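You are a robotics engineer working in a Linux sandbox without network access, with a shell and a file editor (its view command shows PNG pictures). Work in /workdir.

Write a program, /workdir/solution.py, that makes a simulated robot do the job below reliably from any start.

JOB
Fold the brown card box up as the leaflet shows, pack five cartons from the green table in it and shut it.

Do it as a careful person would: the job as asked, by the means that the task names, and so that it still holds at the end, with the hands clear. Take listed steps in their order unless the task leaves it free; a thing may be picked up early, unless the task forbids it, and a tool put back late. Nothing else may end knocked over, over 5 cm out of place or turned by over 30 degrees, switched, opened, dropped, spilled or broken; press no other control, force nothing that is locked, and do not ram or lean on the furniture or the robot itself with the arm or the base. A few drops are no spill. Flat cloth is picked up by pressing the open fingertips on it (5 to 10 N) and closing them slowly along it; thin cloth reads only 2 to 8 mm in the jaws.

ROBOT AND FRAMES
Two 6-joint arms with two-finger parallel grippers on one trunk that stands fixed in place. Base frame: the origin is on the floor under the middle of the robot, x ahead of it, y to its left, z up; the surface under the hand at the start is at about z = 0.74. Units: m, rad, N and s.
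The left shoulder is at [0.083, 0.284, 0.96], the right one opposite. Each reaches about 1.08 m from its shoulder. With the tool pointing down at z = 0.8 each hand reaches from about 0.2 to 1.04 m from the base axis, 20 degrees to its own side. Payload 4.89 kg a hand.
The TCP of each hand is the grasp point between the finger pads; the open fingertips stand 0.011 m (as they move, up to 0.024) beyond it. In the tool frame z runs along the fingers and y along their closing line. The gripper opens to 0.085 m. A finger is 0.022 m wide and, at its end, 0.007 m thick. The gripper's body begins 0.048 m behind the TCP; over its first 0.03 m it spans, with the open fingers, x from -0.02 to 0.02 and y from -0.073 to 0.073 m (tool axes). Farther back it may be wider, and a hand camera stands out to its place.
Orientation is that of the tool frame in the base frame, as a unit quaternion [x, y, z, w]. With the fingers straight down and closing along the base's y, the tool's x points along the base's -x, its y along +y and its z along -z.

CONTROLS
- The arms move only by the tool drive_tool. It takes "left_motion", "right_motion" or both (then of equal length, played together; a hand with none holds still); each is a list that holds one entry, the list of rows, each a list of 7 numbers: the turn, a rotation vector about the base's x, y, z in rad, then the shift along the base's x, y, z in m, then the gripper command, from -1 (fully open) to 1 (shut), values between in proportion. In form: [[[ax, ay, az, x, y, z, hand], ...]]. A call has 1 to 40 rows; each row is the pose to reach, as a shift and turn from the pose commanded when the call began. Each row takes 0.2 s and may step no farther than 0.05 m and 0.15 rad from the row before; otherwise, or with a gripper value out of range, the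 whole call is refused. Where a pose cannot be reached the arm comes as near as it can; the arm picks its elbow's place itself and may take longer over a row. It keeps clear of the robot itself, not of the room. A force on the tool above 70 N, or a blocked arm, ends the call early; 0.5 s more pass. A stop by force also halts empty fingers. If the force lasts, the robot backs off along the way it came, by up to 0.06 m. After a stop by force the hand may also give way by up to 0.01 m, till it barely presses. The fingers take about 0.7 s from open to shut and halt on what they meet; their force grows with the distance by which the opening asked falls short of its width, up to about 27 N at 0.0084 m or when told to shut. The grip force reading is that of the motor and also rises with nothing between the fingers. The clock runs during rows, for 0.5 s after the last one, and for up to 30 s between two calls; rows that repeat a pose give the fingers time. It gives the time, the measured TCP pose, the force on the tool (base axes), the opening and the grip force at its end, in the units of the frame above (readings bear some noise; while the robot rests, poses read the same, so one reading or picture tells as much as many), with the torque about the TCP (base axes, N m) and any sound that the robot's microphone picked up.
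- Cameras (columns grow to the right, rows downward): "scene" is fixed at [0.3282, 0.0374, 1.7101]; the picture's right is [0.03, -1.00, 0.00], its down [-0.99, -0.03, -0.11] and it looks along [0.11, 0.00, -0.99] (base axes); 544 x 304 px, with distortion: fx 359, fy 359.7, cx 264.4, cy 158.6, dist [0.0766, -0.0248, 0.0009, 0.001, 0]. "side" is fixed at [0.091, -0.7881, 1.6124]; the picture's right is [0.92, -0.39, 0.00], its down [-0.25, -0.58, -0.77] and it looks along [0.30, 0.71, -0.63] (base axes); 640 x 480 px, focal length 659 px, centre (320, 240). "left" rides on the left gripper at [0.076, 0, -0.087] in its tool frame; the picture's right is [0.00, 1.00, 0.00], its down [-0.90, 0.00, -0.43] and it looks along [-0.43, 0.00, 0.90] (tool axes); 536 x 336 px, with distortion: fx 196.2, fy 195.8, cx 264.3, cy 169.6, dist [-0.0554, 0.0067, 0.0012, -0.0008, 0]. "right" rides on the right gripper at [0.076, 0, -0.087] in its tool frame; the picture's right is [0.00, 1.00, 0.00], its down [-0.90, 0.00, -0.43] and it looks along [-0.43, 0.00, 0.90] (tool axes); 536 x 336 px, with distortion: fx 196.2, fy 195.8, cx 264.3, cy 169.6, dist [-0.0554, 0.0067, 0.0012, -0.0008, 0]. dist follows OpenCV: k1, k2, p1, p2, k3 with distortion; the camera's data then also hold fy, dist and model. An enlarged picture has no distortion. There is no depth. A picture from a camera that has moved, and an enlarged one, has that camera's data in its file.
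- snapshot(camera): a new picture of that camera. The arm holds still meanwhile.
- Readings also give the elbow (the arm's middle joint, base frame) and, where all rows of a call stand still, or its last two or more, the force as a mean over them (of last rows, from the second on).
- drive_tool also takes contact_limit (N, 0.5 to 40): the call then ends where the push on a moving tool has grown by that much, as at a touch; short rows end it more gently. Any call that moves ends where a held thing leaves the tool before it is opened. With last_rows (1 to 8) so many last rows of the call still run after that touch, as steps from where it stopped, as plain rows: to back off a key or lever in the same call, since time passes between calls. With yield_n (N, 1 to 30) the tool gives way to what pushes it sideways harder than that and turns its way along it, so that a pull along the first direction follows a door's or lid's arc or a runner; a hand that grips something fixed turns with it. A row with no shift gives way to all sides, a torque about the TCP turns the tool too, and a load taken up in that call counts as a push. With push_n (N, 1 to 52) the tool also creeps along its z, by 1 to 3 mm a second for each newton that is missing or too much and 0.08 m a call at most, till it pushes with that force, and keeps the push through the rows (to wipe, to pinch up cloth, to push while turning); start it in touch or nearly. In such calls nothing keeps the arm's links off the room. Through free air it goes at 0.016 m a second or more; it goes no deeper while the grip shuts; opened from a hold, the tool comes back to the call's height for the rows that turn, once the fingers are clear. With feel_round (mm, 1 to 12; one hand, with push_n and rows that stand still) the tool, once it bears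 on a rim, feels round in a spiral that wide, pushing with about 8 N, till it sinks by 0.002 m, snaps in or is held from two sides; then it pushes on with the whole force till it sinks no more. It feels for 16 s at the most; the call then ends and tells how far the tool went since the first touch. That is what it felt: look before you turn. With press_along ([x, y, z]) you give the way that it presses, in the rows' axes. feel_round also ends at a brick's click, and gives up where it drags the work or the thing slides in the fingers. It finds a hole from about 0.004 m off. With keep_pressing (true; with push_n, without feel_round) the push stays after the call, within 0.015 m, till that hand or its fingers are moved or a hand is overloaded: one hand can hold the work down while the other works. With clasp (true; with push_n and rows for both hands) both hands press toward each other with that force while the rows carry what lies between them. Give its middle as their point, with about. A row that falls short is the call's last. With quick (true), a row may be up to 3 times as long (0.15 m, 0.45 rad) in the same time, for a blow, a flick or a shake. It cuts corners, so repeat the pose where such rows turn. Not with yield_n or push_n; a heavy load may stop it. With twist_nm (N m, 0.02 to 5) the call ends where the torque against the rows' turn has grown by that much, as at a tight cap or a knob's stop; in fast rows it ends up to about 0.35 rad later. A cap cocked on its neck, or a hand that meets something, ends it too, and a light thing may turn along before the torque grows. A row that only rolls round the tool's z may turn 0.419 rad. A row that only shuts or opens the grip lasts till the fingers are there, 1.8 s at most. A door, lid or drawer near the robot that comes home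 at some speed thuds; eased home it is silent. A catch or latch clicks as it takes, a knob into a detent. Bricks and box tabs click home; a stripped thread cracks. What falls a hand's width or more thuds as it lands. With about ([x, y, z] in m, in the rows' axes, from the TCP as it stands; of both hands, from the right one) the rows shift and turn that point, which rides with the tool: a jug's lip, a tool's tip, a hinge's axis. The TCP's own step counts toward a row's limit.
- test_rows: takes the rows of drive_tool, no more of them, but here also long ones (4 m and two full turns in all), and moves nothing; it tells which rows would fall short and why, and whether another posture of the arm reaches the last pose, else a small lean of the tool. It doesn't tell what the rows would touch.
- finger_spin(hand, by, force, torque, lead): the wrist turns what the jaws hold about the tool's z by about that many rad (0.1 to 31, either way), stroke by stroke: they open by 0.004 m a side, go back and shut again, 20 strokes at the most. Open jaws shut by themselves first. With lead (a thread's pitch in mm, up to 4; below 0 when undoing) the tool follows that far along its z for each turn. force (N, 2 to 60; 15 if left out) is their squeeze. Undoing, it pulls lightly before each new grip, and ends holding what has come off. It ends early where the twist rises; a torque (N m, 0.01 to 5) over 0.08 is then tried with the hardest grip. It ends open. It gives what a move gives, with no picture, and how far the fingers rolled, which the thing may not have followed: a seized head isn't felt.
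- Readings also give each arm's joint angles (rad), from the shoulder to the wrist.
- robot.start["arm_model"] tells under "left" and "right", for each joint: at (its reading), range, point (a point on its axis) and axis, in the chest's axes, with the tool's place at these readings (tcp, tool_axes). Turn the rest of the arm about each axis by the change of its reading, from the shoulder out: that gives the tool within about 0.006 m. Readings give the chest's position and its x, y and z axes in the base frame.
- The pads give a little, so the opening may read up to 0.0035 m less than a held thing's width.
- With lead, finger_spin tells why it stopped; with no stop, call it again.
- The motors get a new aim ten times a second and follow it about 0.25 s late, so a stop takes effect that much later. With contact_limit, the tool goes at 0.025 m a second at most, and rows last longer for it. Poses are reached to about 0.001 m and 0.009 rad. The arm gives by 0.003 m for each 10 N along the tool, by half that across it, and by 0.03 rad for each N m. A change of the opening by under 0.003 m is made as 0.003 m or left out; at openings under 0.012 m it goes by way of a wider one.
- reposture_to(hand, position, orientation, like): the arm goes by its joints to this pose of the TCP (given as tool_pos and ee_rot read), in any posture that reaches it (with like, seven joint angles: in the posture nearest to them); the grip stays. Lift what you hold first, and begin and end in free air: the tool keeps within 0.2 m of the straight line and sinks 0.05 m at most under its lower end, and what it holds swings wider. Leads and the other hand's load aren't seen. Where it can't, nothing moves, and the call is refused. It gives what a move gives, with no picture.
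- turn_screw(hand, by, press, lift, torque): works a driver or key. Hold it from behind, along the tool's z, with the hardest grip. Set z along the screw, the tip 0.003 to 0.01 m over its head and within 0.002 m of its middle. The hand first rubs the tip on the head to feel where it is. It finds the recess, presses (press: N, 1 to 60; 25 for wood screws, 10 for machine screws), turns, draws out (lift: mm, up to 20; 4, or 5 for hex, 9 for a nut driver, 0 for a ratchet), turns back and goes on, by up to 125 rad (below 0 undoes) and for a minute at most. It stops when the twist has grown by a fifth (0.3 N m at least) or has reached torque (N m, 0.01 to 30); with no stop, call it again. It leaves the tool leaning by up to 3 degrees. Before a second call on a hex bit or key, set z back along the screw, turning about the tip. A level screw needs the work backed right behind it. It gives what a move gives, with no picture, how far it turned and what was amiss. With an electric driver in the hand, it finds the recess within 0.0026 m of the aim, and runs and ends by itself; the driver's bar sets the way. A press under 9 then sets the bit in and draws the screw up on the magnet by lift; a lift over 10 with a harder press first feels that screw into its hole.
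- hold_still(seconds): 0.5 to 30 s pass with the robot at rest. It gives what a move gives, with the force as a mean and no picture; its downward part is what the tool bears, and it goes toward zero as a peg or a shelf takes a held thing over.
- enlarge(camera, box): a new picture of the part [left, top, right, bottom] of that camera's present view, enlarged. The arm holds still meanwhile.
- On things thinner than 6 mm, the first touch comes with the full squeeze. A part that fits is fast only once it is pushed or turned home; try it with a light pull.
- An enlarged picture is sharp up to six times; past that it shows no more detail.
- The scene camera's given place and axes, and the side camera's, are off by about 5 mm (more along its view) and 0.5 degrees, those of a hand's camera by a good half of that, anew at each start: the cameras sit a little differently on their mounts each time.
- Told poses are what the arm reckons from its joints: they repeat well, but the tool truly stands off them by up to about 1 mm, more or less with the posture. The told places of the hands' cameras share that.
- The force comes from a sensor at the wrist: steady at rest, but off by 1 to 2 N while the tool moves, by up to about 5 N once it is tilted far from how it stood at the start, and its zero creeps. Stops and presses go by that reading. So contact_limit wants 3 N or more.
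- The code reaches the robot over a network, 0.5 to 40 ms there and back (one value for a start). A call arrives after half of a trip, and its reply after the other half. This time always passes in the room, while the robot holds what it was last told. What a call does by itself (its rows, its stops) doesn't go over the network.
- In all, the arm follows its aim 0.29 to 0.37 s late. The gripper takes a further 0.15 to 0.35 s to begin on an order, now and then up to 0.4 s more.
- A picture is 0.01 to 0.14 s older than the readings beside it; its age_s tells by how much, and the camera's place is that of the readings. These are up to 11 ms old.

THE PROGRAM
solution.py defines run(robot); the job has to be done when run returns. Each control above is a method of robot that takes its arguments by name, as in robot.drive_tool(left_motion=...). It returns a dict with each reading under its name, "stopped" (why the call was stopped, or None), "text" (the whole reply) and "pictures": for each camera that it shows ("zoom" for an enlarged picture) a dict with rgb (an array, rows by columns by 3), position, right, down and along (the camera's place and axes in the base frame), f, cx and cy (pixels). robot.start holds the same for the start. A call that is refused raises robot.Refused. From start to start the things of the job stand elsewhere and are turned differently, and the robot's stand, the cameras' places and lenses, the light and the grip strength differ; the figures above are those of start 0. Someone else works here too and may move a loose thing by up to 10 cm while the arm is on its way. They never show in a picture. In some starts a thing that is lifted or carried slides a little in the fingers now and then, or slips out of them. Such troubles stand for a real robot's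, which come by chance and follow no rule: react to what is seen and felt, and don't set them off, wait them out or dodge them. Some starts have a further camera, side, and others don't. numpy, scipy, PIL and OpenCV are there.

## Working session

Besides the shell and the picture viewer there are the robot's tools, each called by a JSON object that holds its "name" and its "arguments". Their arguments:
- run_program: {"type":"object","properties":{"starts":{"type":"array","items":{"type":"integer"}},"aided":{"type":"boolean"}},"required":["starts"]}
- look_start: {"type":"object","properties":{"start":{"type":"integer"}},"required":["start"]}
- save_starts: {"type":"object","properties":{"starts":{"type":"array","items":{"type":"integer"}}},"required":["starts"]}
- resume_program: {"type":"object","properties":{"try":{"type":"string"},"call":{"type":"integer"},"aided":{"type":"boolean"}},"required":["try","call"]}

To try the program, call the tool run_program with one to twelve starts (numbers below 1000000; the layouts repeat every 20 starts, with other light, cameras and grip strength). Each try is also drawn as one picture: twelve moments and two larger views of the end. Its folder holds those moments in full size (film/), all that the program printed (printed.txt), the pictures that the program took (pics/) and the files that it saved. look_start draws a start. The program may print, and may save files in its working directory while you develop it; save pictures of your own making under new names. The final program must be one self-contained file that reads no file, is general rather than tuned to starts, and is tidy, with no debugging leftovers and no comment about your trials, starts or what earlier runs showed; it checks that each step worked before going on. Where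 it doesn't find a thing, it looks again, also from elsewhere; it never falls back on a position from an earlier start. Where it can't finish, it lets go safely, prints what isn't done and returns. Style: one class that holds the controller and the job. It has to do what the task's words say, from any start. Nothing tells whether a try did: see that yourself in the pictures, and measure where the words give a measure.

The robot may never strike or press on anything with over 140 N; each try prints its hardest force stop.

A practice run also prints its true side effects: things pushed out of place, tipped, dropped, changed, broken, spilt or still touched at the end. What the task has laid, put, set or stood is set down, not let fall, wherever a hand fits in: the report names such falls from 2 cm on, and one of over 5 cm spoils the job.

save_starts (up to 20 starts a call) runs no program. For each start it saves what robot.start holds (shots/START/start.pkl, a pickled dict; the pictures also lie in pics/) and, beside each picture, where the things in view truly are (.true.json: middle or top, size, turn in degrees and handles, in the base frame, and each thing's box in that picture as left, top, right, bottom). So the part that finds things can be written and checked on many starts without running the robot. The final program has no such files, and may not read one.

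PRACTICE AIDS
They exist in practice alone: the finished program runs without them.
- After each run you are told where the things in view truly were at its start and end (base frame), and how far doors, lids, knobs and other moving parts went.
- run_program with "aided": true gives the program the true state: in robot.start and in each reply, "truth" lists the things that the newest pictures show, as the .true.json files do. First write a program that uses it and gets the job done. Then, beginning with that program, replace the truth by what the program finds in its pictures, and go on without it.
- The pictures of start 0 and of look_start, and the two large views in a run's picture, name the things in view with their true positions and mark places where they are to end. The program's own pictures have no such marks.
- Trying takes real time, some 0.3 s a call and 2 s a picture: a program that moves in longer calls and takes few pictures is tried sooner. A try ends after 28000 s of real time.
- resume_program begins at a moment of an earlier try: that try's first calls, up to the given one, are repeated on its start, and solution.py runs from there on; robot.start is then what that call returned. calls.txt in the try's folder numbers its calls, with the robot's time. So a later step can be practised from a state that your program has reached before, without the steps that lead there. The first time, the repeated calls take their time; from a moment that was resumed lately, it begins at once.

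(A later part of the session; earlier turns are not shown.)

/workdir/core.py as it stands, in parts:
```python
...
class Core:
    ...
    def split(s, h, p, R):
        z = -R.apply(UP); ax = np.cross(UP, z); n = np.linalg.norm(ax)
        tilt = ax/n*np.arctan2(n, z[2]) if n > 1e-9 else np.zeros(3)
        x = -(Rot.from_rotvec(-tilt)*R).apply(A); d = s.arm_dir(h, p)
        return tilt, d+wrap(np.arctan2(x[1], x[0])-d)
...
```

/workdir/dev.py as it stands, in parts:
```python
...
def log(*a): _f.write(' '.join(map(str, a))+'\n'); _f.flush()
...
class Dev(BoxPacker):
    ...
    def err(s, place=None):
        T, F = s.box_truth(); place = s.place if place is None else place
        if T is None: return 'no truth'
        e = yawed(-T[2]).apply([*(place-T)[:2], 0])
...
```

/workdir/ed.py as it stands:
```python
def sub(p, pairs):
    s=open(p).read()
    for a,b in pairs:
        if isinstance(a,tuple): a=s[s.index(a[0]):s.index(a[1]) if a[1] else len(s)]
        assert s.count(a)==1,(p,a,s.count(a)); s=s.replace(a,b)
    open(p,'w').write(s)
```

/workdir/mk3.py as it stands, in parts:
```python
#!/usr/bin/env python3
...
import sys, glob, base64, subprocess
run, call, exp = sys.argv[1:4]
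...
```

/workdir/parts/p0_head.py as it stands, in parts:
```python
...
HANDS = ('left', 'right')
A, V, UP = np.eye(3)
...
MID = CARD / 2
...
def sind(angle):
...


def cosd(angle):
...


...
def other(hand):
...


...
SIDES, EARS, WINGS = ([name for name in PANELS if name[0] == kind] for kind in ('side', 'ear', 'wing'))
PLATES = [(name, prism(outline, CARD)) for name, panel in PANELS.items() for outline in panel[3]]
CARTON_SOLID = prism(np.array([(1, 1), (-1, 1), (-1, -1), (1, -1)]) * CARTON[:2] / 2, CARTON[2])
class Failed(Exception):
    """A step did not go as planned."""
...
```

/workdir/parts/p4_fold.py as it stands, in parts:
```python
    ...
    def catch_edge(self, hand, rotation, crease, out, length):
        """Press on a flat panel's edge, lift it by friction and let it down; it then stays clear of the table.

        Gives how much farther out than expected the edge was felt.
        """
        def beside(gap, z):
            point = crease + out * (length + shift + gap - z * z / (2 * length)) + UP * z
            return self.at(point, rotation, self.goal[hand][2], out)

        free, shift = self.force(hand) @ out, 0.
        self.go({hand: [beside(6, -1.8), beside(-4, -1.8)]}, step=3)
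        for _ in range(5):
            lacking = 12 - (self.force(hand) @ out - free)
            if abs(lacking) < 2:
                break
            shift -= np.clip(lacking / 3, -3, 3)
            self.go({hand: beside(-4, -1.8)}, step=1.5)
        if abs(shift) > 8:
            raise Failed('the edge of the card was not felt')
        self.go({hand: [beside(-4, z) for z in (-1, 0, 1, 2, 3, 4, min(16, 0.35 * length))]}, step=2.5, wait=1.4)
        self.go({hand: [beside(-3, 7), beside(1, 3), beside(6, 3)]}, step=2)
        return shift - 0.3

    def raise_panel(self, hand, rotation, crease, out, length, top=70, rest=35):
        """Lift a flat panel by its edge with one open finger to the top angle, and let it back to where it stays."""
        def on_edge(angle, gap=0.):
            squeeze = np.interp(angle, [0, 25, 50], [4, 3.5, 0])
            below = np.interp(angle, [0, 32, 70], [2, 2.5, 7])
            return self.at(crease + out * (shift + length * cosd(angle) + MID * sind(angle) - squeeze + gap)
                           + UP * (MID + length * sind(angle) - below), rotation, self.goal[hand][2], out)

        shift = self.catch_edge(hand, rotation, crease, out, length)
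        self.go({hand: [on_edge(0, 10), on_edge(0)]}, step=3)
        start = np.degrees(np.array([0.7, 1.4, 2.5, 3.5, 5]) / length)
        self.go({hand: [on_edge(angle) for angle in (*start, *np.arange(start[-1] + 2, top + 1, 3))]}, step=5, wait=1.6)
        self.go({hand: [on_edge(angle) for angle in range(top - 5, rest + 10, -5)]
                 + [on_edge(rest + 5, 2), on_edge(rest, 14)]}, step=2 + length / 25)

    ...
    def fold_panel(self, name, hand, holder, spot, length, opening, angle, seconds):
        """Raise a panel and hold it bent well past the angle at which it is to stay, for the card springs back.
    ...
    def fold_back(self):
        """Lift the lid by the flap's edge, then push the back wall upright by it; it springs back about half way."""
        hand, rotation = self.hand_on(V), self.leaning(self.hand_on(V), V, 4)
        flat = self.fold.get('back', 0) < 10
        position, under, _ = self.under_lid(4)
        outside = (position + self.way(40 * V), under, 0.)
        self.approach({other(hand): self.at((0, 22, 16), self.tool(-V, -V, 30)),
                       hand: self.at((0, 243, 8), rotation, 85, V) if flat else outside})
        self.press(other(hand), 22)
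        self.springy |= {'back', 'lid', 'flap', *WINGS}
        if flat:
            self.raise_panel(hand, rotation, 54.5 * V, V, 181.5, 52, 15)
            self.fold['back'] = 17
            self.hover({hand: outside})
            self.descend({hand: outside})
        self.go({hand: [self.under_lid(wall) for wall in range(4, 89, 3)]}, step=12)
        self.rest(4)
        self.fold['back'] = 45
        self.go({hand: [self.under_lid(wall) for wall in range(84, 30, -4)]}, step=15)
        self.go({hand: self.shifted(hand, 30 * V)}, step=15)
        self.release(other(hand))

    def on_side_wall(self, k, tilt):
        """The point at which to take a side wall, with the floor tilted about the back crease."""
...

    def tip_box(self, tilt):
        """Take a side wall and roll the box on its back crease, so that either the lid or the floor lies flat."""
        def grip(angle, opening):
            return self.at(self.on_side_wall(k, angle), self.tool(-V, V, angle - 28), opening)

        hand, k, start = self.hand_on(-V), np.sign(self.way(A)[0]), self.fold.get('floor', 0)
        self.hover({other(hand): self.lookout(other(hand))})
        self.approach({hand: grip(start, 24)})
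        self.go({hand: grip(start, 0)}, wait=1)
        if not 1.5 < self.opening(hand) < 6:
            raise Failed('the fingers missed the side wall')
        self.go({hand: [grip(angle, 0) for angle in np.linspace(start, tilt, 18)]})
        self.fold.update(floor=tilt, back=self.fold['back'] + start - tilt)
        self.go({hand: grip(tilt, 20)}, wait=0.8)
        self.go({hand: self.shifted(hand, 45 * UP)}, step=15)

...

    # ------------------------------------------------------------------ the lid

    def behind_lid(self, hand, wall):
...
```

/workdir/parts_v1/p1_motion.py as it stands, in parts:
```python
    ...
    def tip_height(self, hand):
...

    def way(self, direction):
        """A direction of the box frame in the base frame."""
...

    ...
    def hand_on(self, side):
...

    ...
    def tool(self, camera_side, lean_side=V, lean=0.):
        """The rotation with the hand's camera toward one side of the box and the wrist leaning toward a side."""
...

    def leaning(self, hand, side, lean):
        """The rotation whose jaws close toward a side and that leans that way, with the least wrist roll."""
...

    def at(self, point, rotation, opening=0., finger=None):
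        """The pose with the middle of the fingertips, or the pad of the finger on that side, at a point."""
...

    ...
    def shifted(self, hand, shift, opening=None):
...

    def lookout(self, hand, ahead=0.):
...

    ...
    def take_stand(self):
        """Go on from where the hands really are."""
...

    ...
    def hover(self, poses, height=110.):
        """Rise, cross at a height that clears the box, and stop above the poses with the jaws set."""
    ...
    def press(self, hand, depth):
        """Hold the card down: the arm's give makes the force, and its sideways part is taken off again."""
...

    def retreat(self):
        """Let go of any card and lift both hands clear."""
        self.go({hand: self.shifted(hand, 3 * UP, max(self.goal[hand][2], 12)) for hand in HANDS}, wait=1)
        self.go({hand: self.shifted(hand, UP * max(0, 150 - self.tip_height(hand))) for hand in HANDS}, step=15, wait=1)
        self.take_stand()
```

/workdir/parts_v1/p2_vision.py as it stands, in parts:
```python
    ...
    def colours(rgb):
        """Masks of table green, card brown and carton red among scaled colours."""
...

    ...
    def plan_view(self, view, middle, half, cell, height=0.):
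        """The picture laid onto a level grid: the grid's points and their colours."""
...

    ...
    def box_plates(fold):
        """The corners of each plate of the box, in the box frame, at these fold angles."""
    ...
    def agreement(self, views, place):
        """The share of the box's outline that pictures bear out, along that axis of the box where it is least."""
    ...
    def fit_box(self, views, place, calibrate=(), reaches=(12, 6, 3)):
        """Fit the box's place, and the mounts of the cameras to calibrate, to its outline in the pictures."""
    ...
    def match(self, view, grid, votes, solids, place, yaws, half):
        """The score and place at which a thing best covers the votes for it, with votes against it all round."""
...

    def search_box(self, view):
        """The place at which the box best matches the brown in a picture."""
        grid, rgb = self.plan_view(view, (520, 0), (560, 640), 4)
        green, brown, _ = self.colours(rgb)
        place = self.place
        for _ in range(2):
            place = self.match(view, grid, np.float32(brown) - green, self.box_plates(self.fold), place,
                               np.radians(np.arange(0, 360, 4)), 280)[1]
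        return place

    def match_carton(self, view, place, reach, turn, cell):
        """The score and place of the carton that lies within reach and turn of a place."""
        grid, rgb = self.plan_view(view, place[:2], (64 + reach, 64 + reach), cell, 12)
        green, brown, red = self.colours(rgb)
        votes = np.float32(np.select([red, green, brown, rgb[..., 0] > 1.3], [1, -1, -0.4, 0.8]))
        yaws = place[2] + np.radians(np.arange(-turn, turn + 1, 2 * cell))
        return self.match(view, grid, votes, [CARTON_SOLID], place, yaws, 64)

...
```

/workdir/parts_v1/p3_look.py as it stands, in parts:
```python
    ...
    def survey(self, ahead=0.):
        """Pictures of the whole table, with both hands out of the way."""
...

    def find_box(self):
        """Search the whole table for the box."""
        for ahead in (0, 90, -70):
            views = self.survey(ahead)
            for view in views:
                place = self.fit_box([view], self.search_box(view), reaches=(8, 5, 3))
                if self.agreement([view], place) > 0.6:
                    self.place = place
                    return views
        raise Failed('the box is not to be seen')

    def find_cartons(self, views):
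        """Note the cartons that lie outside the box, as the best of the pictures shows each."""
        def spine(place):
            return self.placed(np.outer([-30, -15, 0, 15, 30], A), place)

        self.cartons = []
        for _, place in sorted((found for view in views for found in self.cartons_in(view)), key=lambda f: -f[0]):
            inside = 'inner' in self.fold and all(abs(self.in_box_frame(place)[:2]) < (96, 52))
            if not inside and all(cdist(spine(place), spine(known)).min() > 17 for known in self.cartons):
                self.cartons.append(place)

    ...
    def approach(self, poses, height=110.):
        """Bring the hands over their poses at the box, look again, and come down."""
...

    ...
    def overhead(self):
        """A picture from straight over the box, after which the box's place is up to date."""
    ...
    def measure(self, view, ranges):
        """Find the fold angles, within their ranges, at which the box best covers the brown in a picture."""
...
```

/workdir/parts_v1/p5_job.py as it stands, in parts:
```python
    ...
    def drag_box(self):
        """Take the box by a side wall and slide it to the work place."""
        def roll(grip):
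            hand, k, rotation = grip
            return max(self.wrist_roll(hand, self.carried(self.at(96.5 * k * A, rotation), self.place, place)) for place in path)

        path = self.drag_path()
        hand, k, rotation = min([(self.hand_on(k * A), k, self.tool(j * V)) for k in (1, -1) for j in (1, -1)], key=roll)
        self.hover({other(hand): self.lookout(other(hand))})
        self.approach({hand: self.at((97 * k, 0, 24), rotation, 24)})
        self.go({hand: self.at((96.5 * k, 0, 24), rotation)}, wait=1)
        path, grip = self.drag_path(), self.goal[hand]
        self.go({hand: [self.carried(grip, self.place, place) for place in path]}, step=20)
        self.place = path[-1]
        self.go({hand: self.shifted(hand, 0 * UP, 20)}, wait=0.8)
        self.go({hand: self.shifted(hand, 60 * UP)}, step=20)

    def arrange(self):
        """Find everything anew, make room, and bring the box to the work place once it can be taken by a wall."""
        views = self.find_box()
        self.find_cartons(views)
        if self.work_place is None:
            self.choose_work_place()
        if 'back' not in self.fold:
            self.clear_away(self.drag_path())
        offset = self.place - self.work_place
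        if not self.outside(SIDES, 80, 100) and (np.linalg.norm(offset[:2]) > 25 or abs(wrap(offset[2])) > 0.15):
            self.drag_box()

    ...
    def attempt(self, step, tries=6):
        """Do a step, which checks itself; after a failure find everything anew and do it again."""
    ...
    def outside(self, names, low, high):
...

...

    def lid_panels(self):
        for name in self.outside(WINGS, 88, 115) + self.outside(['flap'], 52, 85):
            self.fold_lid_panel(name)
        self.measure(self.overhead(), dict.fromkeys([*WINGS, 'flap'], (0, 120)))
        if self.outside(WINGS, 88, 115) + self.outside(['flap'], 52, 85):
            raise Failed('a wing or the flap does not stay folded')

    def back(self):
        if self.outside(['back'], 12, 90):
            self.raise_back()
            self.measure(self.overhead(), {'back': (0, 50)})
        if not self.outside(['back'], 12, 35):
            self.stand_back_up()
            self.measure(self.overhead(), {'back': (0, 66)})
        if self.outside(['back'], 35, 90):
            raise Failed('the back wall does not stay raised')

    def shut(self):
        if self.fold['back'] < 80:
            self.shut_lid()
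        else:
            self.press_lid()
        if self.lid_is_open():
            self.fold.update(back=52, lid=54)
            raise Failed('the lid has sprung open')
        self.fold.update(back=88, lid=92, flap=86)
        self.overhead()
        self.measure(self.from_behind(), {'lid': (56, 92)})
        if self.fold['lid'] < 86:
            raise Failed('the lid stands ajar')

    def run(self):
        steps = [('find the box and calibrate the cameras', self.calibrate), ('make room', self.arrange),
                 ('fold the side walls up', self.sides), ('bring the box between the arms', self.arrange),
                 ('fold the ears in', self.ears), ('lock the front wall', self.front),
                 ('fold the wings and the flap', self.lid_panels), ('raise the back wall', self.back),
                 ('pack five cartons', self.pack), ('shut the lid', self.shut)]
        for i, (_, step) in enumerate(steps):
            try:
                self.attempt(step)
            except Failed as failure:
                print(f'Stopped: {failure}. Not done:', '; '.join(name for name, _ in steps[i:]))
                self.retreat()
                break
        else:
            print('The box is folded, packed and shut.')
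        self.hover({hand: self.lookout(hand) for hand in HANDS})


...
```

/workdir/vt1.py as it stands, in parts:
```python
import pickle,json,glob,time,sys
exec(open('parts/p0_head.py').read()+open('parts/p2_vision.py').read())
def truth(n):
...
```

View /workdir/m1.png

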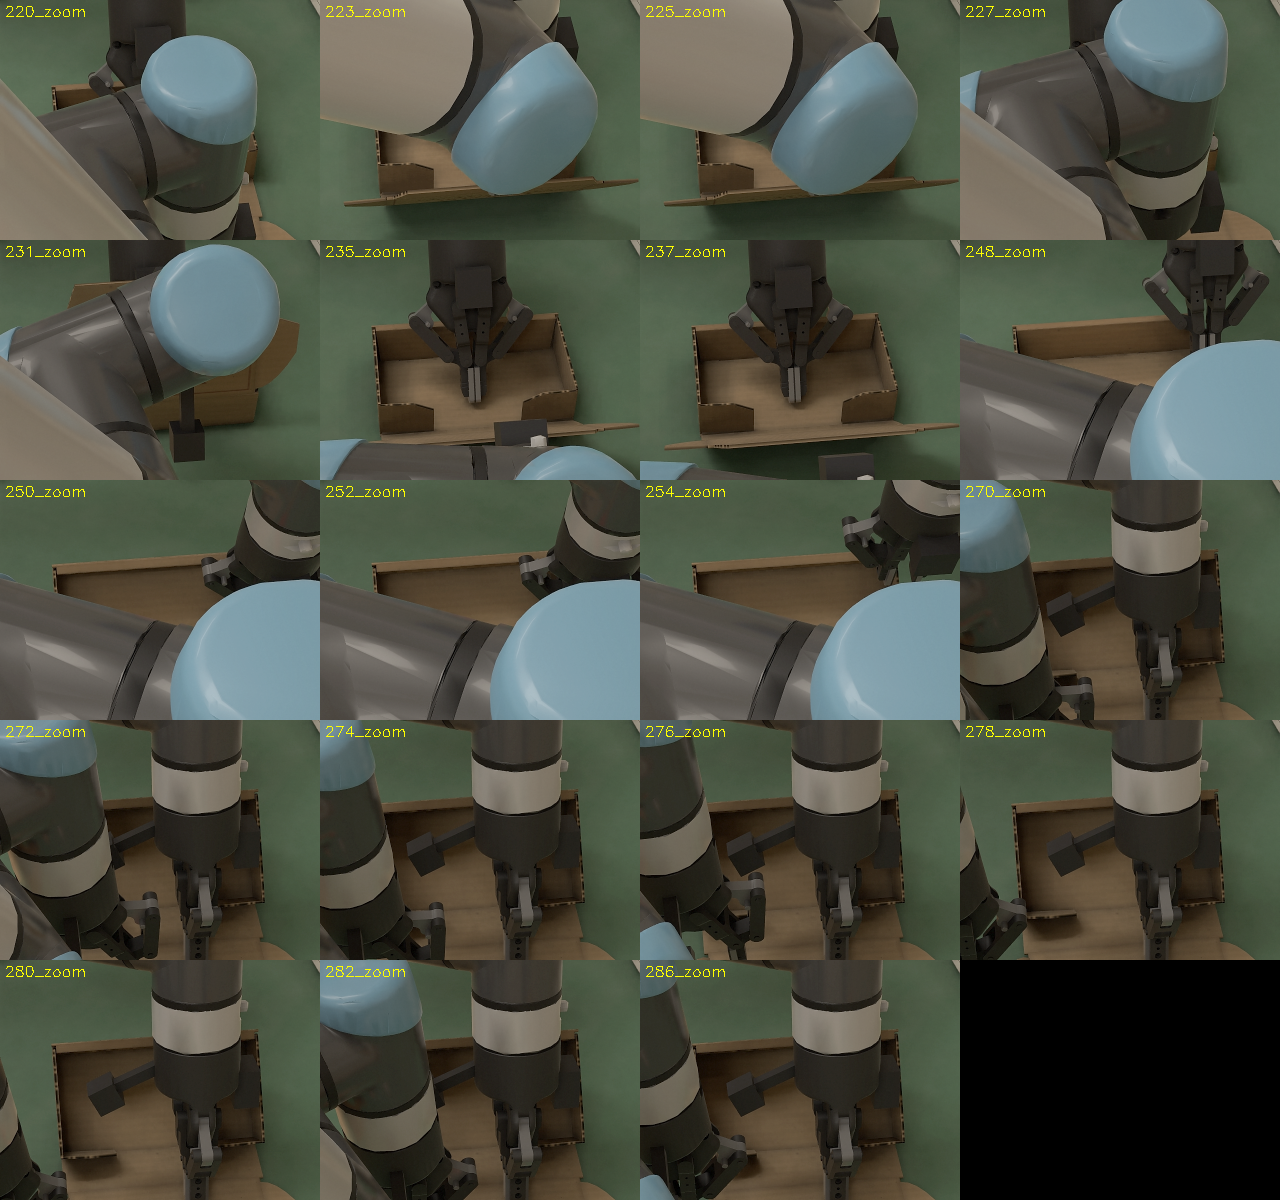

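```bash
cd /workdir
cat > /tmp/e.py <<'E'
from ed import sub
sub('parts/p0_head.py', [
("PLATES = [", "LID = {'back', 'lid', 'flap', *WINGS}\nPLATES = ["),
])
sub('parts/p1_motion.py', [
(("    def retreat(", None), '''    def retreat(self):
        """Let go of any card, back both hands out and lift them clear."""
        self.go({hand: self.shifted(hand, 3 * UP, max(self.goal[hand][2], 12)) for hand in HANDS}, wait=1)
        self.go({hand: (position - rotation.apply(28 * UP), rotation, opening)
                 for hand, (position, rotation, opening) in self.goal.items()}, step=8)
        self.go({hand: self.shifted(hand, UP * max(0, 150 - self.tip_height(hand))) for hand in HANDS}, step=15, wait=1)
        self.take_stand()

'''),
])
sub('parts/p2_vision.py', [
(("    def search_box(", "    def match_carton("), '''    def search_box(self, view):
        """The score and place at which the box best matches the brown in a picture."""
        grid, rgb = self.plan_view(view, (520, 0), (560, 640), 4)
        green, brown, _ = self.colours(rgb)
        place = self.place
        for _ in range(2):
            score, place = self.match(view, grid, np.float32(brown) - green, self.box_plates(self.fold), place,
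                                      np.radians(np.arange(0, 360, 4)), 280)
        return score, place

'''),
])
sub('parts/p3_look.py', [
(("    def find_box(", "    def find_cartons("), '''    def note_tipped(self):
        """Note that the box has rolled from its floor onto its back, or the other way."""
        self.fold.update(floor=self.fold['back'], back=self.fold.get('floor', 0))
        self.springy = set(self.outside(['flap', *WINGS], -10, 10) if self.fold['floor'] else LID)

    def find_box(self):
        """Search the whole table for the box; while it is empty, it may lie on its floor or on its back."""
        for ahead in (0, 90, -70):
            views = self.survey(ahead)
            if 'floor' in self.fold and not self.packed:
                score = self.search_box(views[0])[0]
                self.note_tipped()
                if self.search_box(views[0])[0] < score:
                    self.note_tipped()
            for view in views:
                place = self.fit_box([view], self.search_box(view)[1], reaches=(8, 5, 3))
                if self.agreement([view], place) > 0.6:
                    self.place = place
                    return views
        raise Failed('the box is not to be seen')

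'''),
])
sub('parts/p4_fold.py', [
("        self.springy |= {'back', 'lid', 'flap', *WINGS}\n", "        self.springy |= LID\n"),
("        self.fold['back'] = 45\n        self.go({hand: [self.under_lid", "        self.fold.update(back=45, lid=2.5)\n        self.go({hand: [self.under_lid"),
(("    def tip_box(", "    # ------------------------------------------------------------------ the lid\n"), '''    def tip_box(self):
        """Take a side wall and roll the box on its back crease, from its floor onto its lid or the other way."""
        def grip(tilt, opening):
            return self.at(self.on_side_wall(k, tilt), self.tool(-V, V, tilt - 28), opening)

        hand, k = self.hand_on(-V), np.sign(self.way(A)[0])
        start, end = self.fold.setdefault('floor', 0), self.fold['back']
        self.hover({other(hand): self.lookout(other(hand))})
        self.approach({hand: grip(start, 24)})
        self.go({hand: grip(start, 0)}, wait=1)
        if not 1.5 < self.opening(hand) < 6:
            raise Failed('the fingers missed the side wall')
        self.go({hand: [grip(tilt, 0) for tilt in np.linspace(start, end, 18)]})
        self.note_tipped()
        self.go({hand: grip(end, 20)}, wait=0.8)
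        self.go({hand: self.shifted(hand, 45 * UP)}, step=15)
        self.measure(self.overhead(), {'floor' if end else 'back': (30, 60)})

    def fold_lid_panel(self, name):
        """Fold a wing or the flap while the box lies on its back."""
        hand = self.hand_on(V)
        k = 1 if name == 'flap' else name[1]
        holder = self.at((-27 * k, 122, 11), self.leaning(other(hand), -V, 17))
        if name == 'flap':
            self.fold_panel(name, hand, holder, 20 * A, 37.5, 36, 116, 5)
        else:
            self.fold_panel(name, hand, holder, 163 * V, 36.8, 60, 165, 8)
        self.hover({hand: self.lookout(hand)})

'''),
])
sub('parts/p5_job.py', [
("""self.approach({hand: self.at((97 * k, 0, 24), rotation, 24)})
        self.go({hand: self.at((96.5 * k, 0, 24), rotation)}, wait=1)""",
"""point = self.on_side_wall(k, self.fold.get('floor', 0))
        self.approach({hand: self.at(point, rotation, 24)})
        self.go({hand: self.at(point, rotation)}, wait=1)"""),
("if 'back' not in self.fold:\n            self.clear_away", "if 'flap' not in self.fold:\n            self.clear_away"),
(("    def lid_panels(", "    def shut(self"), '''    def back(self):
        self.fold_back()
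        self.measure(self.overhead(), {'back': (0, 66)})
        if self.outside(['back'], 35, 66):
            raise Failed('the back wall does not stay raised')

    def lid_panels(self):
        """The wings and the flap need the table under the lid, so the box is laid on its back for them."""
        def unfolded():
            return self.outside(WINGS, 88, 115) + self.outside(['flap'], 52, 85)

        if unfolded():
            if self.fold['back']:
                self.tip_box()
            for name in unfolded():
                self.fold_lid_panel(name)
            self.measure(self.overhead(), dict.fromkeys([*WINGS, 'flap'], (0, 120)))
            if unfolded():
                raise Failed('a wing or the flap does not stay folded')
        if self.fold['floor']:
            self.tip_box()

'''),
("('fold the wings and the flap', self.lid_panels), ('raise the back wall', self.back),", "('raise the back wall', self.back), ('fold the wings and the flap', self.lid_panels),"),
])
E
PYTHONPATH=. python3 /tmp/e.py
cat > x3.py <<'E'
def go(s):
    s.attempt(s.back, 1)
    s.attempt(s.lid_panels, 1)
    s.attempt(s.pack, 1)
    s.attempt(s.shut, 1)
E
./mk3.py 042_start66 170 x3.py
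```

```text
(no output)
```

{"name": "resume_program", "arguments": {"try": "042_start66", "call": 170, "aided": true}}

```text
start 66: the program crashed; ended at 538 s after 23 calls; force stops 0; side effects: none; picture: runs/044_start66/film.png
truly, at the start (base frame, m): brown card box middle [0.402, 0.107, 0.741], turned 132.0 degrees; carton middle [0.451, -0.236, 0.751], turned -34.0 degrees; brown card box inside top [0.401, 0.106, 0.743], turned 132.0 degrees; carton middle [0.305, 0.331, 0.751], turned 21.0 degrees; carton middle [0.44, -0.106, 0.751], turned 1.0 degrees; carton middle [0.522, 0.389, 0.751], turned -18.0 degrees; carton middle [0.552, 0.314, 0.751], turned 19.0 degrees; brown card box left side middle [0.482, 0.018, 0.741], turned to 0.0 degrees (shut 90.0, open 0.0); brown card box left back ear middle [0.425, -0.033, 0.741], turned to 0.0 degrees (shut 90.0, open 0.0); brown card box left front ear middle [0.541, 0.072, 0.741], turned to -0.0 degrees (shut 90.0, open 0.0); brown card box left lid wing middle [0.361, -0.075, 0.741], turned to 0.0 degrees (shut 90.0, open 0.0); brown card box back wall middle [0.345, 0.056, 0.741], turned to -0.0 degrees (shut 90.0, open 0.0); box leaflet middle [0.779, 0.191, 0.873], turned -83.0 degrees; brown card box right front ear middle [0.382, 0.249, 0.741], turned to -0.0 degrees (shut 90.0, open 0.0); brown card box inner wall middle [0.498, 0.193, 0.741], turned to -0.0 degrees (shut 90.0, open 0.0); brown card box front wall middle [0.46, 0.159, 0.741], turned to -0.0 degrees (shut 90.0, open 0.0)
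truly, at the end (base frame, m): brown card box middle [0.449, 0.04, 0.741], turned 180.0 degrees; carton middle [0.453, -0.3, 0.751], turned 0.0 degrees; brown card box inside top [0.449, 0.038, 0.743], turned 180.0 degrees; carton middle [0.557, -0.292, 0.751], turned 0.0 degrees; carton middle [0.552, 0.314, 0.751], turned 19.0 degrees; carton middle [0.522, 0.389, 0.751], turned -18.0 degrees; carton middle [0.305, 0.331, 0.751], turned 21.0 degrees; brown card box left back ear middle [0.52, -0.012, 0.764], turned to 89.0 degrees (shut 90.0, open 0.0); brown card box left side middle [0.545, 0.039, 0.764], turned to 90.1 degrees (shut 90.0, open 0.0); brown card box wall top middle [0.449, 0.091, 0.787], turned to 86.8 degrees (shut 90.0, open 0.0); brown card box back wall middle [0.448, -0.037, 0.743], turned to 2.6 degrees (shut 90.0, open 0.0); brown card box inner wall middle [0.449, 0.088, 0.765], turned to 92.3 degrees (shut 90.0, open 0.0); brown card box right back ear middle [0.378, -0.012, 0.764], turned to 88.4 degrees (shut 90.0, open 0.0); brown card box front wall middle [0.449, 0.095, 0.764], turned to 89.3 degrees (shut 90.0, open 0.0); brown card box lid middle [0.448, -0.109, 0.744], turned to -1.8 degrees (shut 90.0, open 0.0); brown card box left lid wing middle [0.556, -0.112, 0.744], turned to 0.0 degrees (shut 90.0, open 0.0)
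truly, parts that move: brown card box left side turns from 90 (shut) to 0 (open) degrees: 0 at the start, 0 to 90.1 on the way, 90.1 at the end; brown card box left back ear turns from 90 (shut) to 0 (open) degrees: 0 at the start, 0 to 89 on the way, 89 at the end; brown card box left front ear turns from 90 (shut) to 0 (open) degrees: -0 at the start, -0 to 89.6 on the way, 89.6 at the end; brown card box left lid wing turns from 90 (shut) to 0 (open) degrees: 0 at the start, 0 to 0 on the way, 0 at the end; brown card box back wall turns from 90 (shut) to 0 (open) degrees: -0 at the start, -0 to 3.5 on the way, 2.6 at the end; brown card box right front ear turns from 90 (shut) to 0 (open) degrees: -0 at the start, -0 to 89.6 on the way, 89.6 at the end; brown card box inner wall turns from 90 (shut) to 0 (open) degrees: -0 at the start, -0 to 92.3 on the way, 92.3 at the end; brown card box front wall turns from 90 (shut) to 0 (open) degrees: -0 at the start, -0 to 89.3 on the way, 89.3 at the end
Traceback (most recent call last):
  File "solution.py", line 1374, in run
    s = Dev(robot); s.__dict__.update(STATE); s.aim = dict(s.goal); s.robot.n = 170; go(s)
                                                                                     ~~^^^
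  File "solution.py", line 1368, in go
    s.attempt(s.back, 1)
    ~~~~~~~~~^^^^^^^^^^^
  File "solution.py", line 1359, in attempt
    return super().attempt(step, tries)
           ~~~~~~~~~~~~~~~^^^^^^^^^^^^^
  File "solution.py", line 1177, in attempt
    raise reason
  File "solution.py", line 1173, in attempt
    return step()
  File "solution.py", line 1207, in back
    raise Failed('the back wall does not stay raised')
<run_path>.Failed: the back wall does not stay raised
```

```bash
cd /workdir && cat runs/044_start66/log.txt | cut -c1-200; sed -n 1,12p runs/043_start66/log.txt | grep peek | cut -c1-120
```

```text
== back at call 170
   fit v2 ['l', 'r'] share 0.98 moved 0.6 err [-0.7 -0.1] -0.17 tilt 0 fw=89 iw=92 lbe=89 ls=90 rbe=88 rfe=90 wt=87 (0.2s)
#175 t=475 press:285 |l [-1 22 8] e[-0.4 0.1 13.5] F[9 -0 35] w0.0
#176 t=476 press:289 |l [-0 22 8] e[-2.4 0.4 13.5] F[3 3 34] w0.0
#177 t=478 catch_edge:671 |l F[3 3 34] |r [-1 192 3] e[-0.7 2.4 1.1] F[-1 11 2] w85.6
#178 t=483 catch_edge:680 |l F[3 1 34] |r [-0 191 19] e[-0.5 2.0 -0.6] F[-0 8 -0] w85.6
#179 t=486 catch_edge:681 |l F[3 2 34] |r [0 199 6] F[0 -1 -0] w85.1
#180 t=487 raise_panel:693 |l F[3 1 34] |r [-0 191 3] e[-0.1 1.9 0.2] F[0 10 -1] w85.6
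#181 t=496 raise_panel:695 |l F[3 1 34] |r [0 125 142] F[0 -0 -1] w85.1
#182 t=498 raise_panel:695 |l F[3 1 34] |r [-0 125 142] F[0 -0 -1] w85.1
#183 t=502 raise_panel:696 |l F[3 1 34] |r [-0 197 49] F[0 -1 0] w85.1
#186 t=518 fold_back:892 |l F[3 1 34] |r [-1 54 113] F[0 1 -0] w0.0
#188 t=526 fold_back:895 |l F[2 1 34] |r [-0 189 91] F[0 0 -0] w0.0
#189 t=528 fold_back:896 |l F[2 1 34] |r [0 220 91] F[-0 -0 -1] w0.0
   fit v3 ['l'] share 0.92 moved 1.9 err [-0.2 0.4] -0.17 tilt 0 bw=3 fw=89 iw=92 lbe=89 ls=90 lid=-2 rbe=88 wt=87 (0.1s)
   measure {'back': -1.0} err [-0.2 0.4] -0.17 tilt 0 bw=3 fw=89 iw=92 lbe=89 ls=90 lid=-2 rbe=88 wt=87
!! FAILED the back wall does not stay raised
      peek err [-0.2 -0.0] -0.29 tilt 0 fw=89 iw=92 lbe=89 lfe=90 rbe=88 wt=87
      peek err [-0.2 0.2] -0.29 tilt 0 bw=41 fw=89 iw=92 lbe=89 lfe=90 lid=13 flap=3 rbe=88 wt=87
      peek err [-0.2 0.2] -0.29 tilt 0 bw=41 fw=89 iw=92 lbe=89 lfe=90 lid=13 flap=3 rbe=88 wt=87
```

```bash
cd /workdir && cat > /tmp/e.py <<'E'
from ed import sub
sub('parts/p4_fold.py', [
("""        self.go({hand: [beside(-4, z) for z in (-1, 0, 1, 2, 3, 4, min(16, 0.35 * length))]}, step=2.5, wait=1.4)
        self.go({hand: [beside(-3, 7), beside(1, 3), beside(6, 3)]}, step=2)
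""", """        stay = max(3, length / 12 - 5)
        top = min(3 * stay + 7, 0.35 * length)
        self.go({hand: [beside(-4, z) for z in (-1, 0, 1, 2, 3, 4, top / 2, top)]}, step=2.5, wait=1.4)
        self.go({hand: [beside(-3, stay + 4), beside(1, stay), beside(6, stay)]}, step=2)
"""),
])
E
PYTHONPATH=. python3 /tmp/e.py
cat > x3.py <<'E'
def go(s):
    s.film = ('catch_edge',)
    s.attempt(s.back, 2)
    s.film = ()
    s.attempt(s.lid_panels, 2)
    s.attempt(s.pack, 1)
    s.attempt(s.shut, 1)
E
./mk3.py 042_start66 170 x3.py
```

```text
(no output)
```

{"name": "resume_program", "arguments": {"try": "042_start66", "call": 170, "aided": true}}

```text
start 66: the program crashed; ended at 634 s after 68 calls; force stops 0; side effects: none; picture: runs/045_start66/film.png
truly, at the start (base frame, m): brown card box middle [0.402, 0.107, 0.741], turned 132.0 degrees; carton middle [0.451, -0.236, 0.751], turned -34.0 degrees; brown card box inside top [0.401, 0.106, 0.743], turned 132.0 degrees; carton middle [0.305, 0.331, 0.751], turned 21.0 degrees; carton middle [0.44, -0.106, 0.751], turned 1.0 degrees; carton middle [0.522, 0.389, 0.751], turned -18.0 degrees; carton middle [0.552, 0.314, 0.751], turned 19.0 degrees; brown card box left side middle [0.482, 0.018, 0.741], turned to 0.0 degrees (shut 90.0, open 0.0); brown card box left back ear middle [0.425, -0.033, 0.741], turned to 0.0 degrees (shut 90.0, open 0.0); brown card box left front ear middle [0.541, 0.072, 0.741], turned to -0.0 degrees (shut 90.0, open 0.0); brown card box left lid wing middle [0.361, -0.075, 0.741], turned to 0.0 degrees (shut 90.0, open 0.0); brown card box back wall middle [0.345, 0.056, 0.741], turned to -0.0 degrees (shut 90.0, open 0.0); box leaflet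 middle [0.779, 0.191, 0.873], turned -83.0 degrees; brown card box right front ear middle [0.382, 0.249, 0.741], turned to -0.0 degrees (shut 90.0, open 0.0); brown card box inner wall middle [0.498, 0.193, 0.741], turned to -0.0 degrees (shut 90.0, open 0.0); brown card box front wall middle [0.46, 0.159, 0.741], turned to -0.0 degrees (shut 90.0, open 0.0)
truly, at the end (base frame, m): brown card box middle [0.448, 0.04, 0.741], turned 180.0 degrees; carton middle [0.453, -0.3, 0.751], turned 0.0 degrees; brown card box inside top [0.448, 0.038, 0.743], turned 180.0 degrees; carton middle [0.557, -0.292, 0.751], turned 0.0 degrees; carton middle [0.552, 0.314, 0.751], turned 19.0 degrees; carton middle [0.522, 0.389, 0.751], turned -18.0 degrees; carton middle [0.305, 0.331, 0.751], turned 21.0 degrees; brown card box left back ear middle [0.519, -0.012, 0.764], turned to 89.0 degrees (shut 90.0, open 0.0); brown card box left side middle [0.544, 0.04, 0.764], turned to 90.1 degrees (shut 90.0, open 0.0); brown card box wall top middle [0.448, 0.092, 0.787], turned to 86.8 degrees (shut 90.0, open 0.0); brown card box back wall middle [0.448, -0.037, 0.743], turned to 3.8 degrees (shut 90.0, open 0.0); brown card box inner wall middle [0.448, 0.088, 0.765], turned to 92.3 degrees (shut 90.0, open 0.0); brown card box right back ear middle [0.377, -0.012, 0.764], turned to 88.4 degrees (shut 90.0, open 0.0); brown card box front wall middle [0.448, 0.095, 0.764], turned to 89.4 degrees (shut 90.0, open 0.0); brown card box lid middle [0.448, -0.109, 0.746], turned to -2.2 degrees (shut 90.0, open 0.0); brown card box left lid wing middle [0.556, -0.112, 0.746], turned to 0.0 degrees (shut 90.0, open 0.0)
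truly, parts that move: brown card box left side turns from 90 (shut) to 0 (open) degrees: 0 at the start, 0 to 90.1 on the way, 90.1 at the end; brown card box left back ear turns from 90 (shut) to 0 (open) degrees: 0 at the start, 0 to 89 on the way, 89 at the end; brown card box left front ear turns from 90 (shut) to 0 (open) degrees: -0 at the start, -0 to 89.6 on the way, 89.6 at the end; brown card box left lid wing turns from 90 (shut) to 0 (open) degrees: 0 at the start, 0 to 0 on the way, 0 at the end; brown card box back wall turns from 90 (shut) to 0 (open) degrees: -0 at the start, -0 to 11.1 on the way, 3.8 at the end; brown card box right front ear turns from 90 (shut) to 0 (open) degrees: -0 at the start, -0 to 89.6 on the way, 89.6 at the end; brown card box inner wall turns from 90 (shut) to 0 (open) degrees: -0 at the start, -0 to 92.3 on the way, 92.3 at the end; brown card box front wall turns from 90 (shut) to 0 (open) degrees: -0 at the start, -0 to 89.4 on the way, 89.4 at the end
Traceback (most recent call last):
  File "solution.py", line 1378, in run
    s = Dev(robot); s.__dict__.update(STATE); s.aim = dict(s.goal); s.robot.n = 170; go(s)
                                                                                     ~~^^^
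  File "solution.py", line 1371, in go
    s.attempt(s.back, 2)
    ~~~~~~~~~^^^^^^^^^^^
  File "solution.py", line 1361, in attempt
    return super().attempt(step, tries)
           ~~~~~~~~~~~~~~~^^^^^^^^^^^^^
  File "solution.py", line 1179, in attempt
    raise reason
  File "solution.py", line 1175, in attempt
    return step()
  File "solution.py", line 1209, in back
    raise Failed('the back wall does not stay raised')
<run_path>.Failed: the back wall does not stay raised
```

```bash
cd /workdir && cat runs/045_start66/log.txt | sed 's/fw=89 iw=92//; s/lbe=.. //; s/rbe=.. //; s/[lr]fe=.. //; s/wt=..//' | cut -c1-150
```

```text
== back at call 170
   fit v2 ['l', 'r'] share 0.98 moved 0.6 err [-0.7 -0.1] -0.18 tilt 0  ls=90  (0.2s)
#175 t=475 press:285 |l [-1 22 8] e[-0.5 -0.4 13.5] F[8 -0 35] w0.0
#176 t=476 press:289 |l [-1 22 8] e[-2.4 0.1 13.5] F[3 -1 34] w0.0
#177 t=478 catch_edge:671 |l F[3 -1 34] |r [-1 192 3] e[-0.6 2.5 1.1] F[-1 11 2] w85.6
      peek err [-0.3 -0.3] -0.31 tilt 0  
#180 t=484 catch_edge:682 |l F[3 -2 34] |r [-0 188 40] e[-0.3 1.9 -0.2] F[-1 7 0] w85.6
      peek err [-0.3 -0.0] -0.31 tilt 0 bw=6  lid=8 flap=2 
#182 t=489 catch_edge:683 |l F[3 -1 34] |r [0 199 13] F[0 -0 0] w85.1
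      peek err [-0.3 -0.0] -0.31 tilt 0  
#184 t=491 raise_panel:695 |l F[3 -2 34] |r [-0 192 3] e[-0.5 2.5 0.3] F[-0 9 -0] w85.6
#185 t=500 raise_panel:697 |l F[3 -2 34] |r [-0 125 142] F[0 -0 -1] w85.1
#186 t=502 raise_panel:697 |l F[3 -2 34] |r [-0 125 142] F[0 0 -1] w85.1
#187 t=506 raise_panel:698 |l F[3 -2 34] |r [-0 197 49] F[-0 -1 -0] w85.1
#190 t=522 fold_back:894 |l F[3 -1 34] |r [-1 54 113] F[0 1 -0] w0.0
#192 t=530 fold_back:897 |l F[3 -1 34] |r [-0 190 92] F[0 0 -0] w0.0
#193 t=531 fold_back:898 |l F[2 -1 34] |r [0 220 91] F[-0 0 -1] w0.0
   fit v3 ['l'] share 0.92 moved 2.5 err [0.3 0.5] -0.22 tilt 0 bw=4  ls=90 lid=-2  (0.1s)
   measure {'back': 1.0} err [0.3 0.5] -0.22 tilt 0 bw=4  ls=90 lid=-2 
!! FAILED the back wall does not stay raised
   true cartons [-4 339 11 0 0] [-108 331 11 0 0] [-103 -275 11 19 0] [-73 -350 11 -18 0] [144 -292 11 21 0] box [449.0 39.4 3.1]
   fit v6 ['s'] share 0.96 moved 0.1 err [0.9 -0.5] -0.37 tilt 0  lid=-2  (0.1s)
   cartons [524 388] [304 330] [452 -300] [556 316] [558 -294] edge 208.0 work [453.          40.           3.14159265]
   fit v8 ['l', 'r'] share 0.98 moved 1.5 err [-0.4 0.5] -0.27 tilt 0  lid=-2 rs=90  (0.2s)
#209 t=564 press:285 |l [-1 22 8] e[-0.8 0.2 13.6] F[8 0 35] w0.0
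#210 t=565 press:289 |l [-1 22 8] e[-2.7 0.6 13.6] F[3 4 34] w0.0
#211 t=567 catch_edge:671 |l F[3 4 34] |r [0 192 3] e[0.1 2.1 1.2] F[-0 6 2] w85.6
      peek err [-0.3 0.2] -0.42 tilt 0 bw=3  lid=-2 
#213 t=568 catch_edge:677 |l F[3 2 34] |r [0 191 3] e[0.0 3.5 1.1] F[1 14 2] w85.6
      peek err [-0.3 0.4] -0.42 tilt 0 bw=3  lid=-2 
#215 t=569 catch_edge:677 |l F[3 2 34] |r [0 191 3] e[0.0 2.7 1.1] F[0 10 3] w85.6
      peek err [-0.3 0.4] -0.42 tilt 0 bw=3  lid=-2 
#217 t=570 catch_edge:677 |l F[3 2 35] |r [0 191 3] e[0.1 3.2 1.1] F[1 14 2] w85.6
      peek err [-0.3 0.7] -0.42 tilt 0 bw=3  lid=-2 
#219 t=571 catch_edge:677 |l F[3 2 34] |r [0 191 3] e[0.1 2.4 1.2] F[0 10 2] w85.6
      peek err [-0.3 0.7] -0.42 tilt 0 bw=3  lid=-2 
#221 t=577 catch_edge:682 |l F[3 1 34] |r [0 186 40] e[0.2 1.6 -0.5] F[1 6 -0] w85.6
      peek err [-0.3 0.9] -0.42 tilt 0 bw=11  lid=3 
#223 t=581 catch_edge:683 |l F[3 1 34] |r [0 198 13] F[0 -1 -1] w85.1
      peek err [-0.3 0.9] -0.42 tilt 0 bw=6  
#225 t=583 raise_panel:695 |l F[3 1 34] |r [1 191 3] e[0.5 2.3 0.5] F[0 7 -0] w85.6
#226 t=592 raise_panel:697 |l F[3 1 34] |r [0 125 142] F[-0 -0 -1] w85.1
#227 t=594 raise_panel:697 |l F[3 1 34] |r [0 125 142] F[-0 -0 -1] w85.1
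#228 t=598 raise_panel:698 |l F[3 1 35] |r [0 197 49] F[-0 -1 -0] w85.1
#231 t=614 fold_back:894 |l F[2 1 34] |r [-0 54 114] F[-1 -0 -1] w0.0
#233 t=622 fold_back:897 |l F[2 1 34] |r [0 190 91] F[-0 -1 -1] w0.0
#234 t=624 fold_back:898 |l F[2 1 34] |r [0 220 91] F[-0 -0 -1] w0.0
   fit v9 ['l'] share 0.92 moved 1.3 err [-0.0 0.3] -0.23 tilt 0 bw=4  ls=90 lid=-2  (0.1s)
   measure {'back': 1.0} err [-0.0 0.3] -0.23 tilt 0 bw=4  ls=90 lid=-2 
!! FAILED the back wall does not stay raised
```

```bash
cd /workdir && cat > x4.py <<'E'
def go(s):
    def tr(tag):
        s.robot.snapshot(camera='side'); e = s.err(); log('     ', tag, ' '.join(w for w in e.split() if w.split('=')[0] in ('bw', 'lid', 'flap')))
    hand, rotation = s.hand_on(V), s.leaning(s.hand_on(V), V, 4)
    s.approach({other(hand): s.at((0, 22, 16), s.tool(-V, -V, 30)), hand: s.at((0, 243, 8), rotation, 85, V)})
    s.press(other(hand), 22)
    crease, out, length = 54.5*V, V, 181.5
    def on_edge(angle, gap=0.):
        squeeze = np.interp(angle, [0, 25, 50], [4, 3.5, 0])
        below = np.interp(angle, [0, 32, 70], [2, 2.5, 7])
        return s.at(crease + out * (shift + length * cosd(angle) + MID * sind(angle) - squeeze + gap)
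                       + UP * (MID + length * sind(angle) - below), rotation, 85, out)
    shift = s.catch_edge(hand, rotation, crease, out, length); tr('caught')
    s.go({hand: [on_edge(0, 10), on_edge(0)]}, step=3); tr(0)
    for a in (1.6, 6.6, 12.6, 18.6, 24.6, 30.6, 36.6, 42.6, 48.6):
        s.go({hand: [on_edge(a-3), on_edge(a)] if a > 3 else [on_edge(x) for x in (.2, .4, .8, 1.1, 1.6)]}, step=5); tr(a)
E
./mk3.py 042_start66 170 x4.py
```

```text
(no output)
```

{"name": "resume_program", "arguments": {"try": "042_start66", "call": 170, "aided": true}}

```text
start 66: the program ran to its end; ended at 504 s after 30 calls; force stops 0; side effects: post box is still touched; picture: runs/046_start66/film.png
truly, at the start (base frame, m): brown card box middle [0.402, 0.107, 0.741], turned 132.0 degrees; carton middle [0.451, -0.236, 0.751], turned -34.0 degrees; brown card box inside top [0.401, 0.106, 0.743], turned 132.0 degrees; carton middle [0.305, 0.331, 0.751], turned 21.0 degrees; carton middle [0.44, -0.106, 0.751], turned 1.0 degrees; carton middle [0.522, 0.389, 0.751], turned -18.0 degrees; carton middle [0.552, 0.314, 0.751], turned 19.0 degrees; brown card box left side middle [0.482, 0.018, 0.741], turned to 0.0 degrees (shut 90.0, open 0.0); brown card box left back ear middle [0.425, -0.033, 0.741], turned to 0.0 degrees (shut 90.0, open 0.0); brown card box left front ear middle [0.541, 0.072, 0.741], turned to -0.0 degrees (shut 90.0, open 0.0); brown card box left lid wing middle [0.361, -0.075, 0.741], turned to 0.0 degrees (shut 90.0, open 0.0); brown card box back wall middle [0.345, 0.056, 0.741], turned to -0.0 degrees (shut 90.0, open 0.0); box leaflet middle [0.779, 0.191, 0.873], turned -83.0 degrees; brown card box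 right front ear middle [0.382, 0.249, 0.741], turned to -0.0 degrees (shut 90.0, open 0.0); brown card box inner wall middle [0.498, 0.193, 0.741], turned to -0.0 degrees (shut 90.0, open 0.0); brown card box front wall middle [0.46, 0.159, 0.741], turned to -0.0 degrees (shut 90.0, open 0.0)
truly, at the end (base frame, m): brown card box middle [0.451, 0.039, 0.741], turned 180.0 degrees; carton middle [0.453, -0.3, 0.751], turned 0.0 degrees; brown card box inside top [0.451, 0.038, 0.743], turned 180.0 degrees; carton middle [0.557, -0.292, 0.751], turned 0.0 degrees; carton middle [0.552, 0.314, 0.751], turned 19.0 degrees; carton middle [0.522, 0.389, 0.751], turned -18.0 degrees; carton middle [0.305, 0.331, 0.751], turned 21.0 degrees; brown card box inner wall middle [0.451, 0.087, 0.765], turned to 92.3 degrees (shut 90.0, open 0.0); brown card box wall top middle [0.451, 0.091, 0.787], turned to 86.8 degrees (shut 90.0, open 0.0); brown card box front wall middle [0.451, 0.094, 0.764], turned to 89.3 degrees (shut 90.0, open 0.0); brown card box back wall middle [0.45, -0.038, 0.743], turned to 3.7 degrees (shut 90.0, open 0.0); brown card box left back ear middle [0.521, -0.013, 0.764], turned to 89.0 degrees (shut 90.0, open 0.0); brown card box right back ear middle [0.379, -0.012, 0.764], turned to 88.4 degrees (shut 90.0, open 0.0); brown card box right front ear middle [0.383, 0.091, 0.764], turned to 89.6 degrees (shut 90.0, open 0.0); brown card box left side middle [0.547, 0.039, 0.764], turned to 90.1 degrees (shut 90.0, open 0.0); brown card box right side middle [0.354, 0.04, 0.764], turned to 90.4 degrees (shut 90.0, open 0.0)
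truly, parts that move: brown card box left side turns from 90 (shut) to 0 (open) degrees: 0 at the start, 0 to 90.1 on the way, 90.1 at the end; brown card box left back ear turns from 90 (shut) to 0 (open) degrees: 0 at the start, 0 to 89 on the way, 89 at the end; brown card box left front ear turns from 90 (shut) to 0 (open) degrees: -0 at the start, -0 to 89.6 on the way, 89.6 at the end; brown card box left lid wing turns from 90 (shut) to 0 (open) degrees: 0 at the start, 0 to 0 on the way, 0 at the end; brown card box back wall turns from 90 (shut) to 0 (open) degrees: -0 at the start, -0 to 21.1 on the way, 3.7 at the end; brown card box right front ear turns from 90 (shut) to 0 (open) degrees: -0 at the start, -0 to 89.6 on the way, 89.6 at the end; brown card box inner wall turns from 90 (shut) to 0 (open) degrees: -0 at the start, -0 to 92.3 on the way, 92.3 at the end; brown card box front wall turns from 90 (shut) to 0 (open) degrees: -0 at the start, -0 to 89.3 on the way, 89.3 at the end
```

```bash
cd /workdir && cat runs/046_start66/log.txt | tail -28 | sed 's/|l F[^|]*//' | cut -c1-120
```

```text
   fit v2 ['l', 'r'] share 0.98 moved 0.6 err [-0.7 -0.1] -0.17 tilt 0 fw=89 iw=92 lbe=89 ls=90 rbe=88 rfe=90 wt=87 (0.2
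#175 t=475 press:285 |l [-0 22 8] e[-0.3 -0.4 13.5] F[8 0 35] w0.0
#176 t=476 press:289 |l [-0 22 8] e[-2.4 -0.1 13.5] F[1 1 34] w0.0
#177 t=478 catch_edge:671 |r [-1 192 3] e[-0.6 2.5 1.1] F[-1 11 2] w85.6
#178 t=484 catch_edge:682 |r [-0 188 41] e[-0.1 1.7 0.1] F[-0 8 0] w85.6
#179 t=489 catch_edge:683 |r [0 199 14] F[-0 -0 -0] w85.1
      caught 
#181 t=491 go:1382 |r [-1 192 2] e[-0.7 2.4 0.0] F[-1 9 -0] w85.1
      0 
#183 t=493 go:1384 |r [-0 192 7] e[-0.5 2.1 -0.5] F[-0 9 -1] w85.6
      1.6 
#185 t=494 go:1384 |r [-0 190 24] e[-0.2 1.5 0.4] F[-1 7 -0] w85.6
      6.6 bw=4 lid=5
#187 t=496 go:1384 |r [-0 187 42] F[-0 6 -1] w85.6
      12.6 bw=7 lid=8
#189 t=497 go:1384 |r [-0 182 60] F[-0 3 -1] w85.1
      18.6 bw=11 lid=11 flap=2
#191 t=498 go:1384 |r [0 174 78] F[-1 3 -1] w85.1
      24.6 bw=15 lid=13 flap=3
#193 t=500 go:1384 |r [-0 166 94] F[1 0 -2] w85.1
      30.6 bw=21 lid=13 flap=3
#195 t=501 go:1384 |r [-0 156 110] F[-0 -0 -1] w85.1
      36.6 bw=4
#197 t=503 go:1384 |r [-0 145 124] F[0 0 -0] w85.1
      42.6 bw=4
#199 t=504 go:1384 |r [0 131 136] F[-0 -0 -1] w85.1
      48.6 bw=4
```

```bash
cd /workdir && cat > /tmp/e.py <<'E'
from ed import sub
sub('parts/p4_fold.py', [
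('''length, top=70, rest=35):
        """Lift a flat panel by its edge with one open finger to the top angle, and let it back to where it stays."""
''', '''length, top=70, rest=35, give=0.):
        """Lift a flat panel by its edge with one open finger to the top angle, and let it back to where it stays.

        A chain of panels bends on the way, so the finger has to follow it in by its give.
        """
'''),
("squeeze = np.interp(angle, [0, 25, 50], [4, 3.5, 0])", "squeeze = np.interp(angle, [0, 25, 50], [4, 3.5, 0]) + np.interp(angle, [8, 35], [0, give])"),
("181.5, 52, 15)", "181.5, 52, 15, 4.5)"),
])
E
PYTHONPATH=. python3 /tmp/e.py
cat > x3.py <<'E'
def go(s):
    s.film = ('raise_panel',)
    s.attempt(s.back, 1)
    s.film = ()
    s.attempt(s.lid_panels, 2)
    s.attempt(s.pack, 1)
    s.attempt(s.shut, 1)
E
./mk3.py 042_start66 170 x3.py; cat > lgs <<'E'
#!/bin/bash
# short log
./lg $1 | sed -E 's/ (fw=(89|90)|iw=[0-9]+|[lr][bf]e=(8[89]|90)|[lr]s=(89|90|91)|wt=[0-9]+)//g; s/ \([0-9.]+s\)//' | cut -c1-${2:-170}
E
chmod +x lgs
```

```text
(no output)
```

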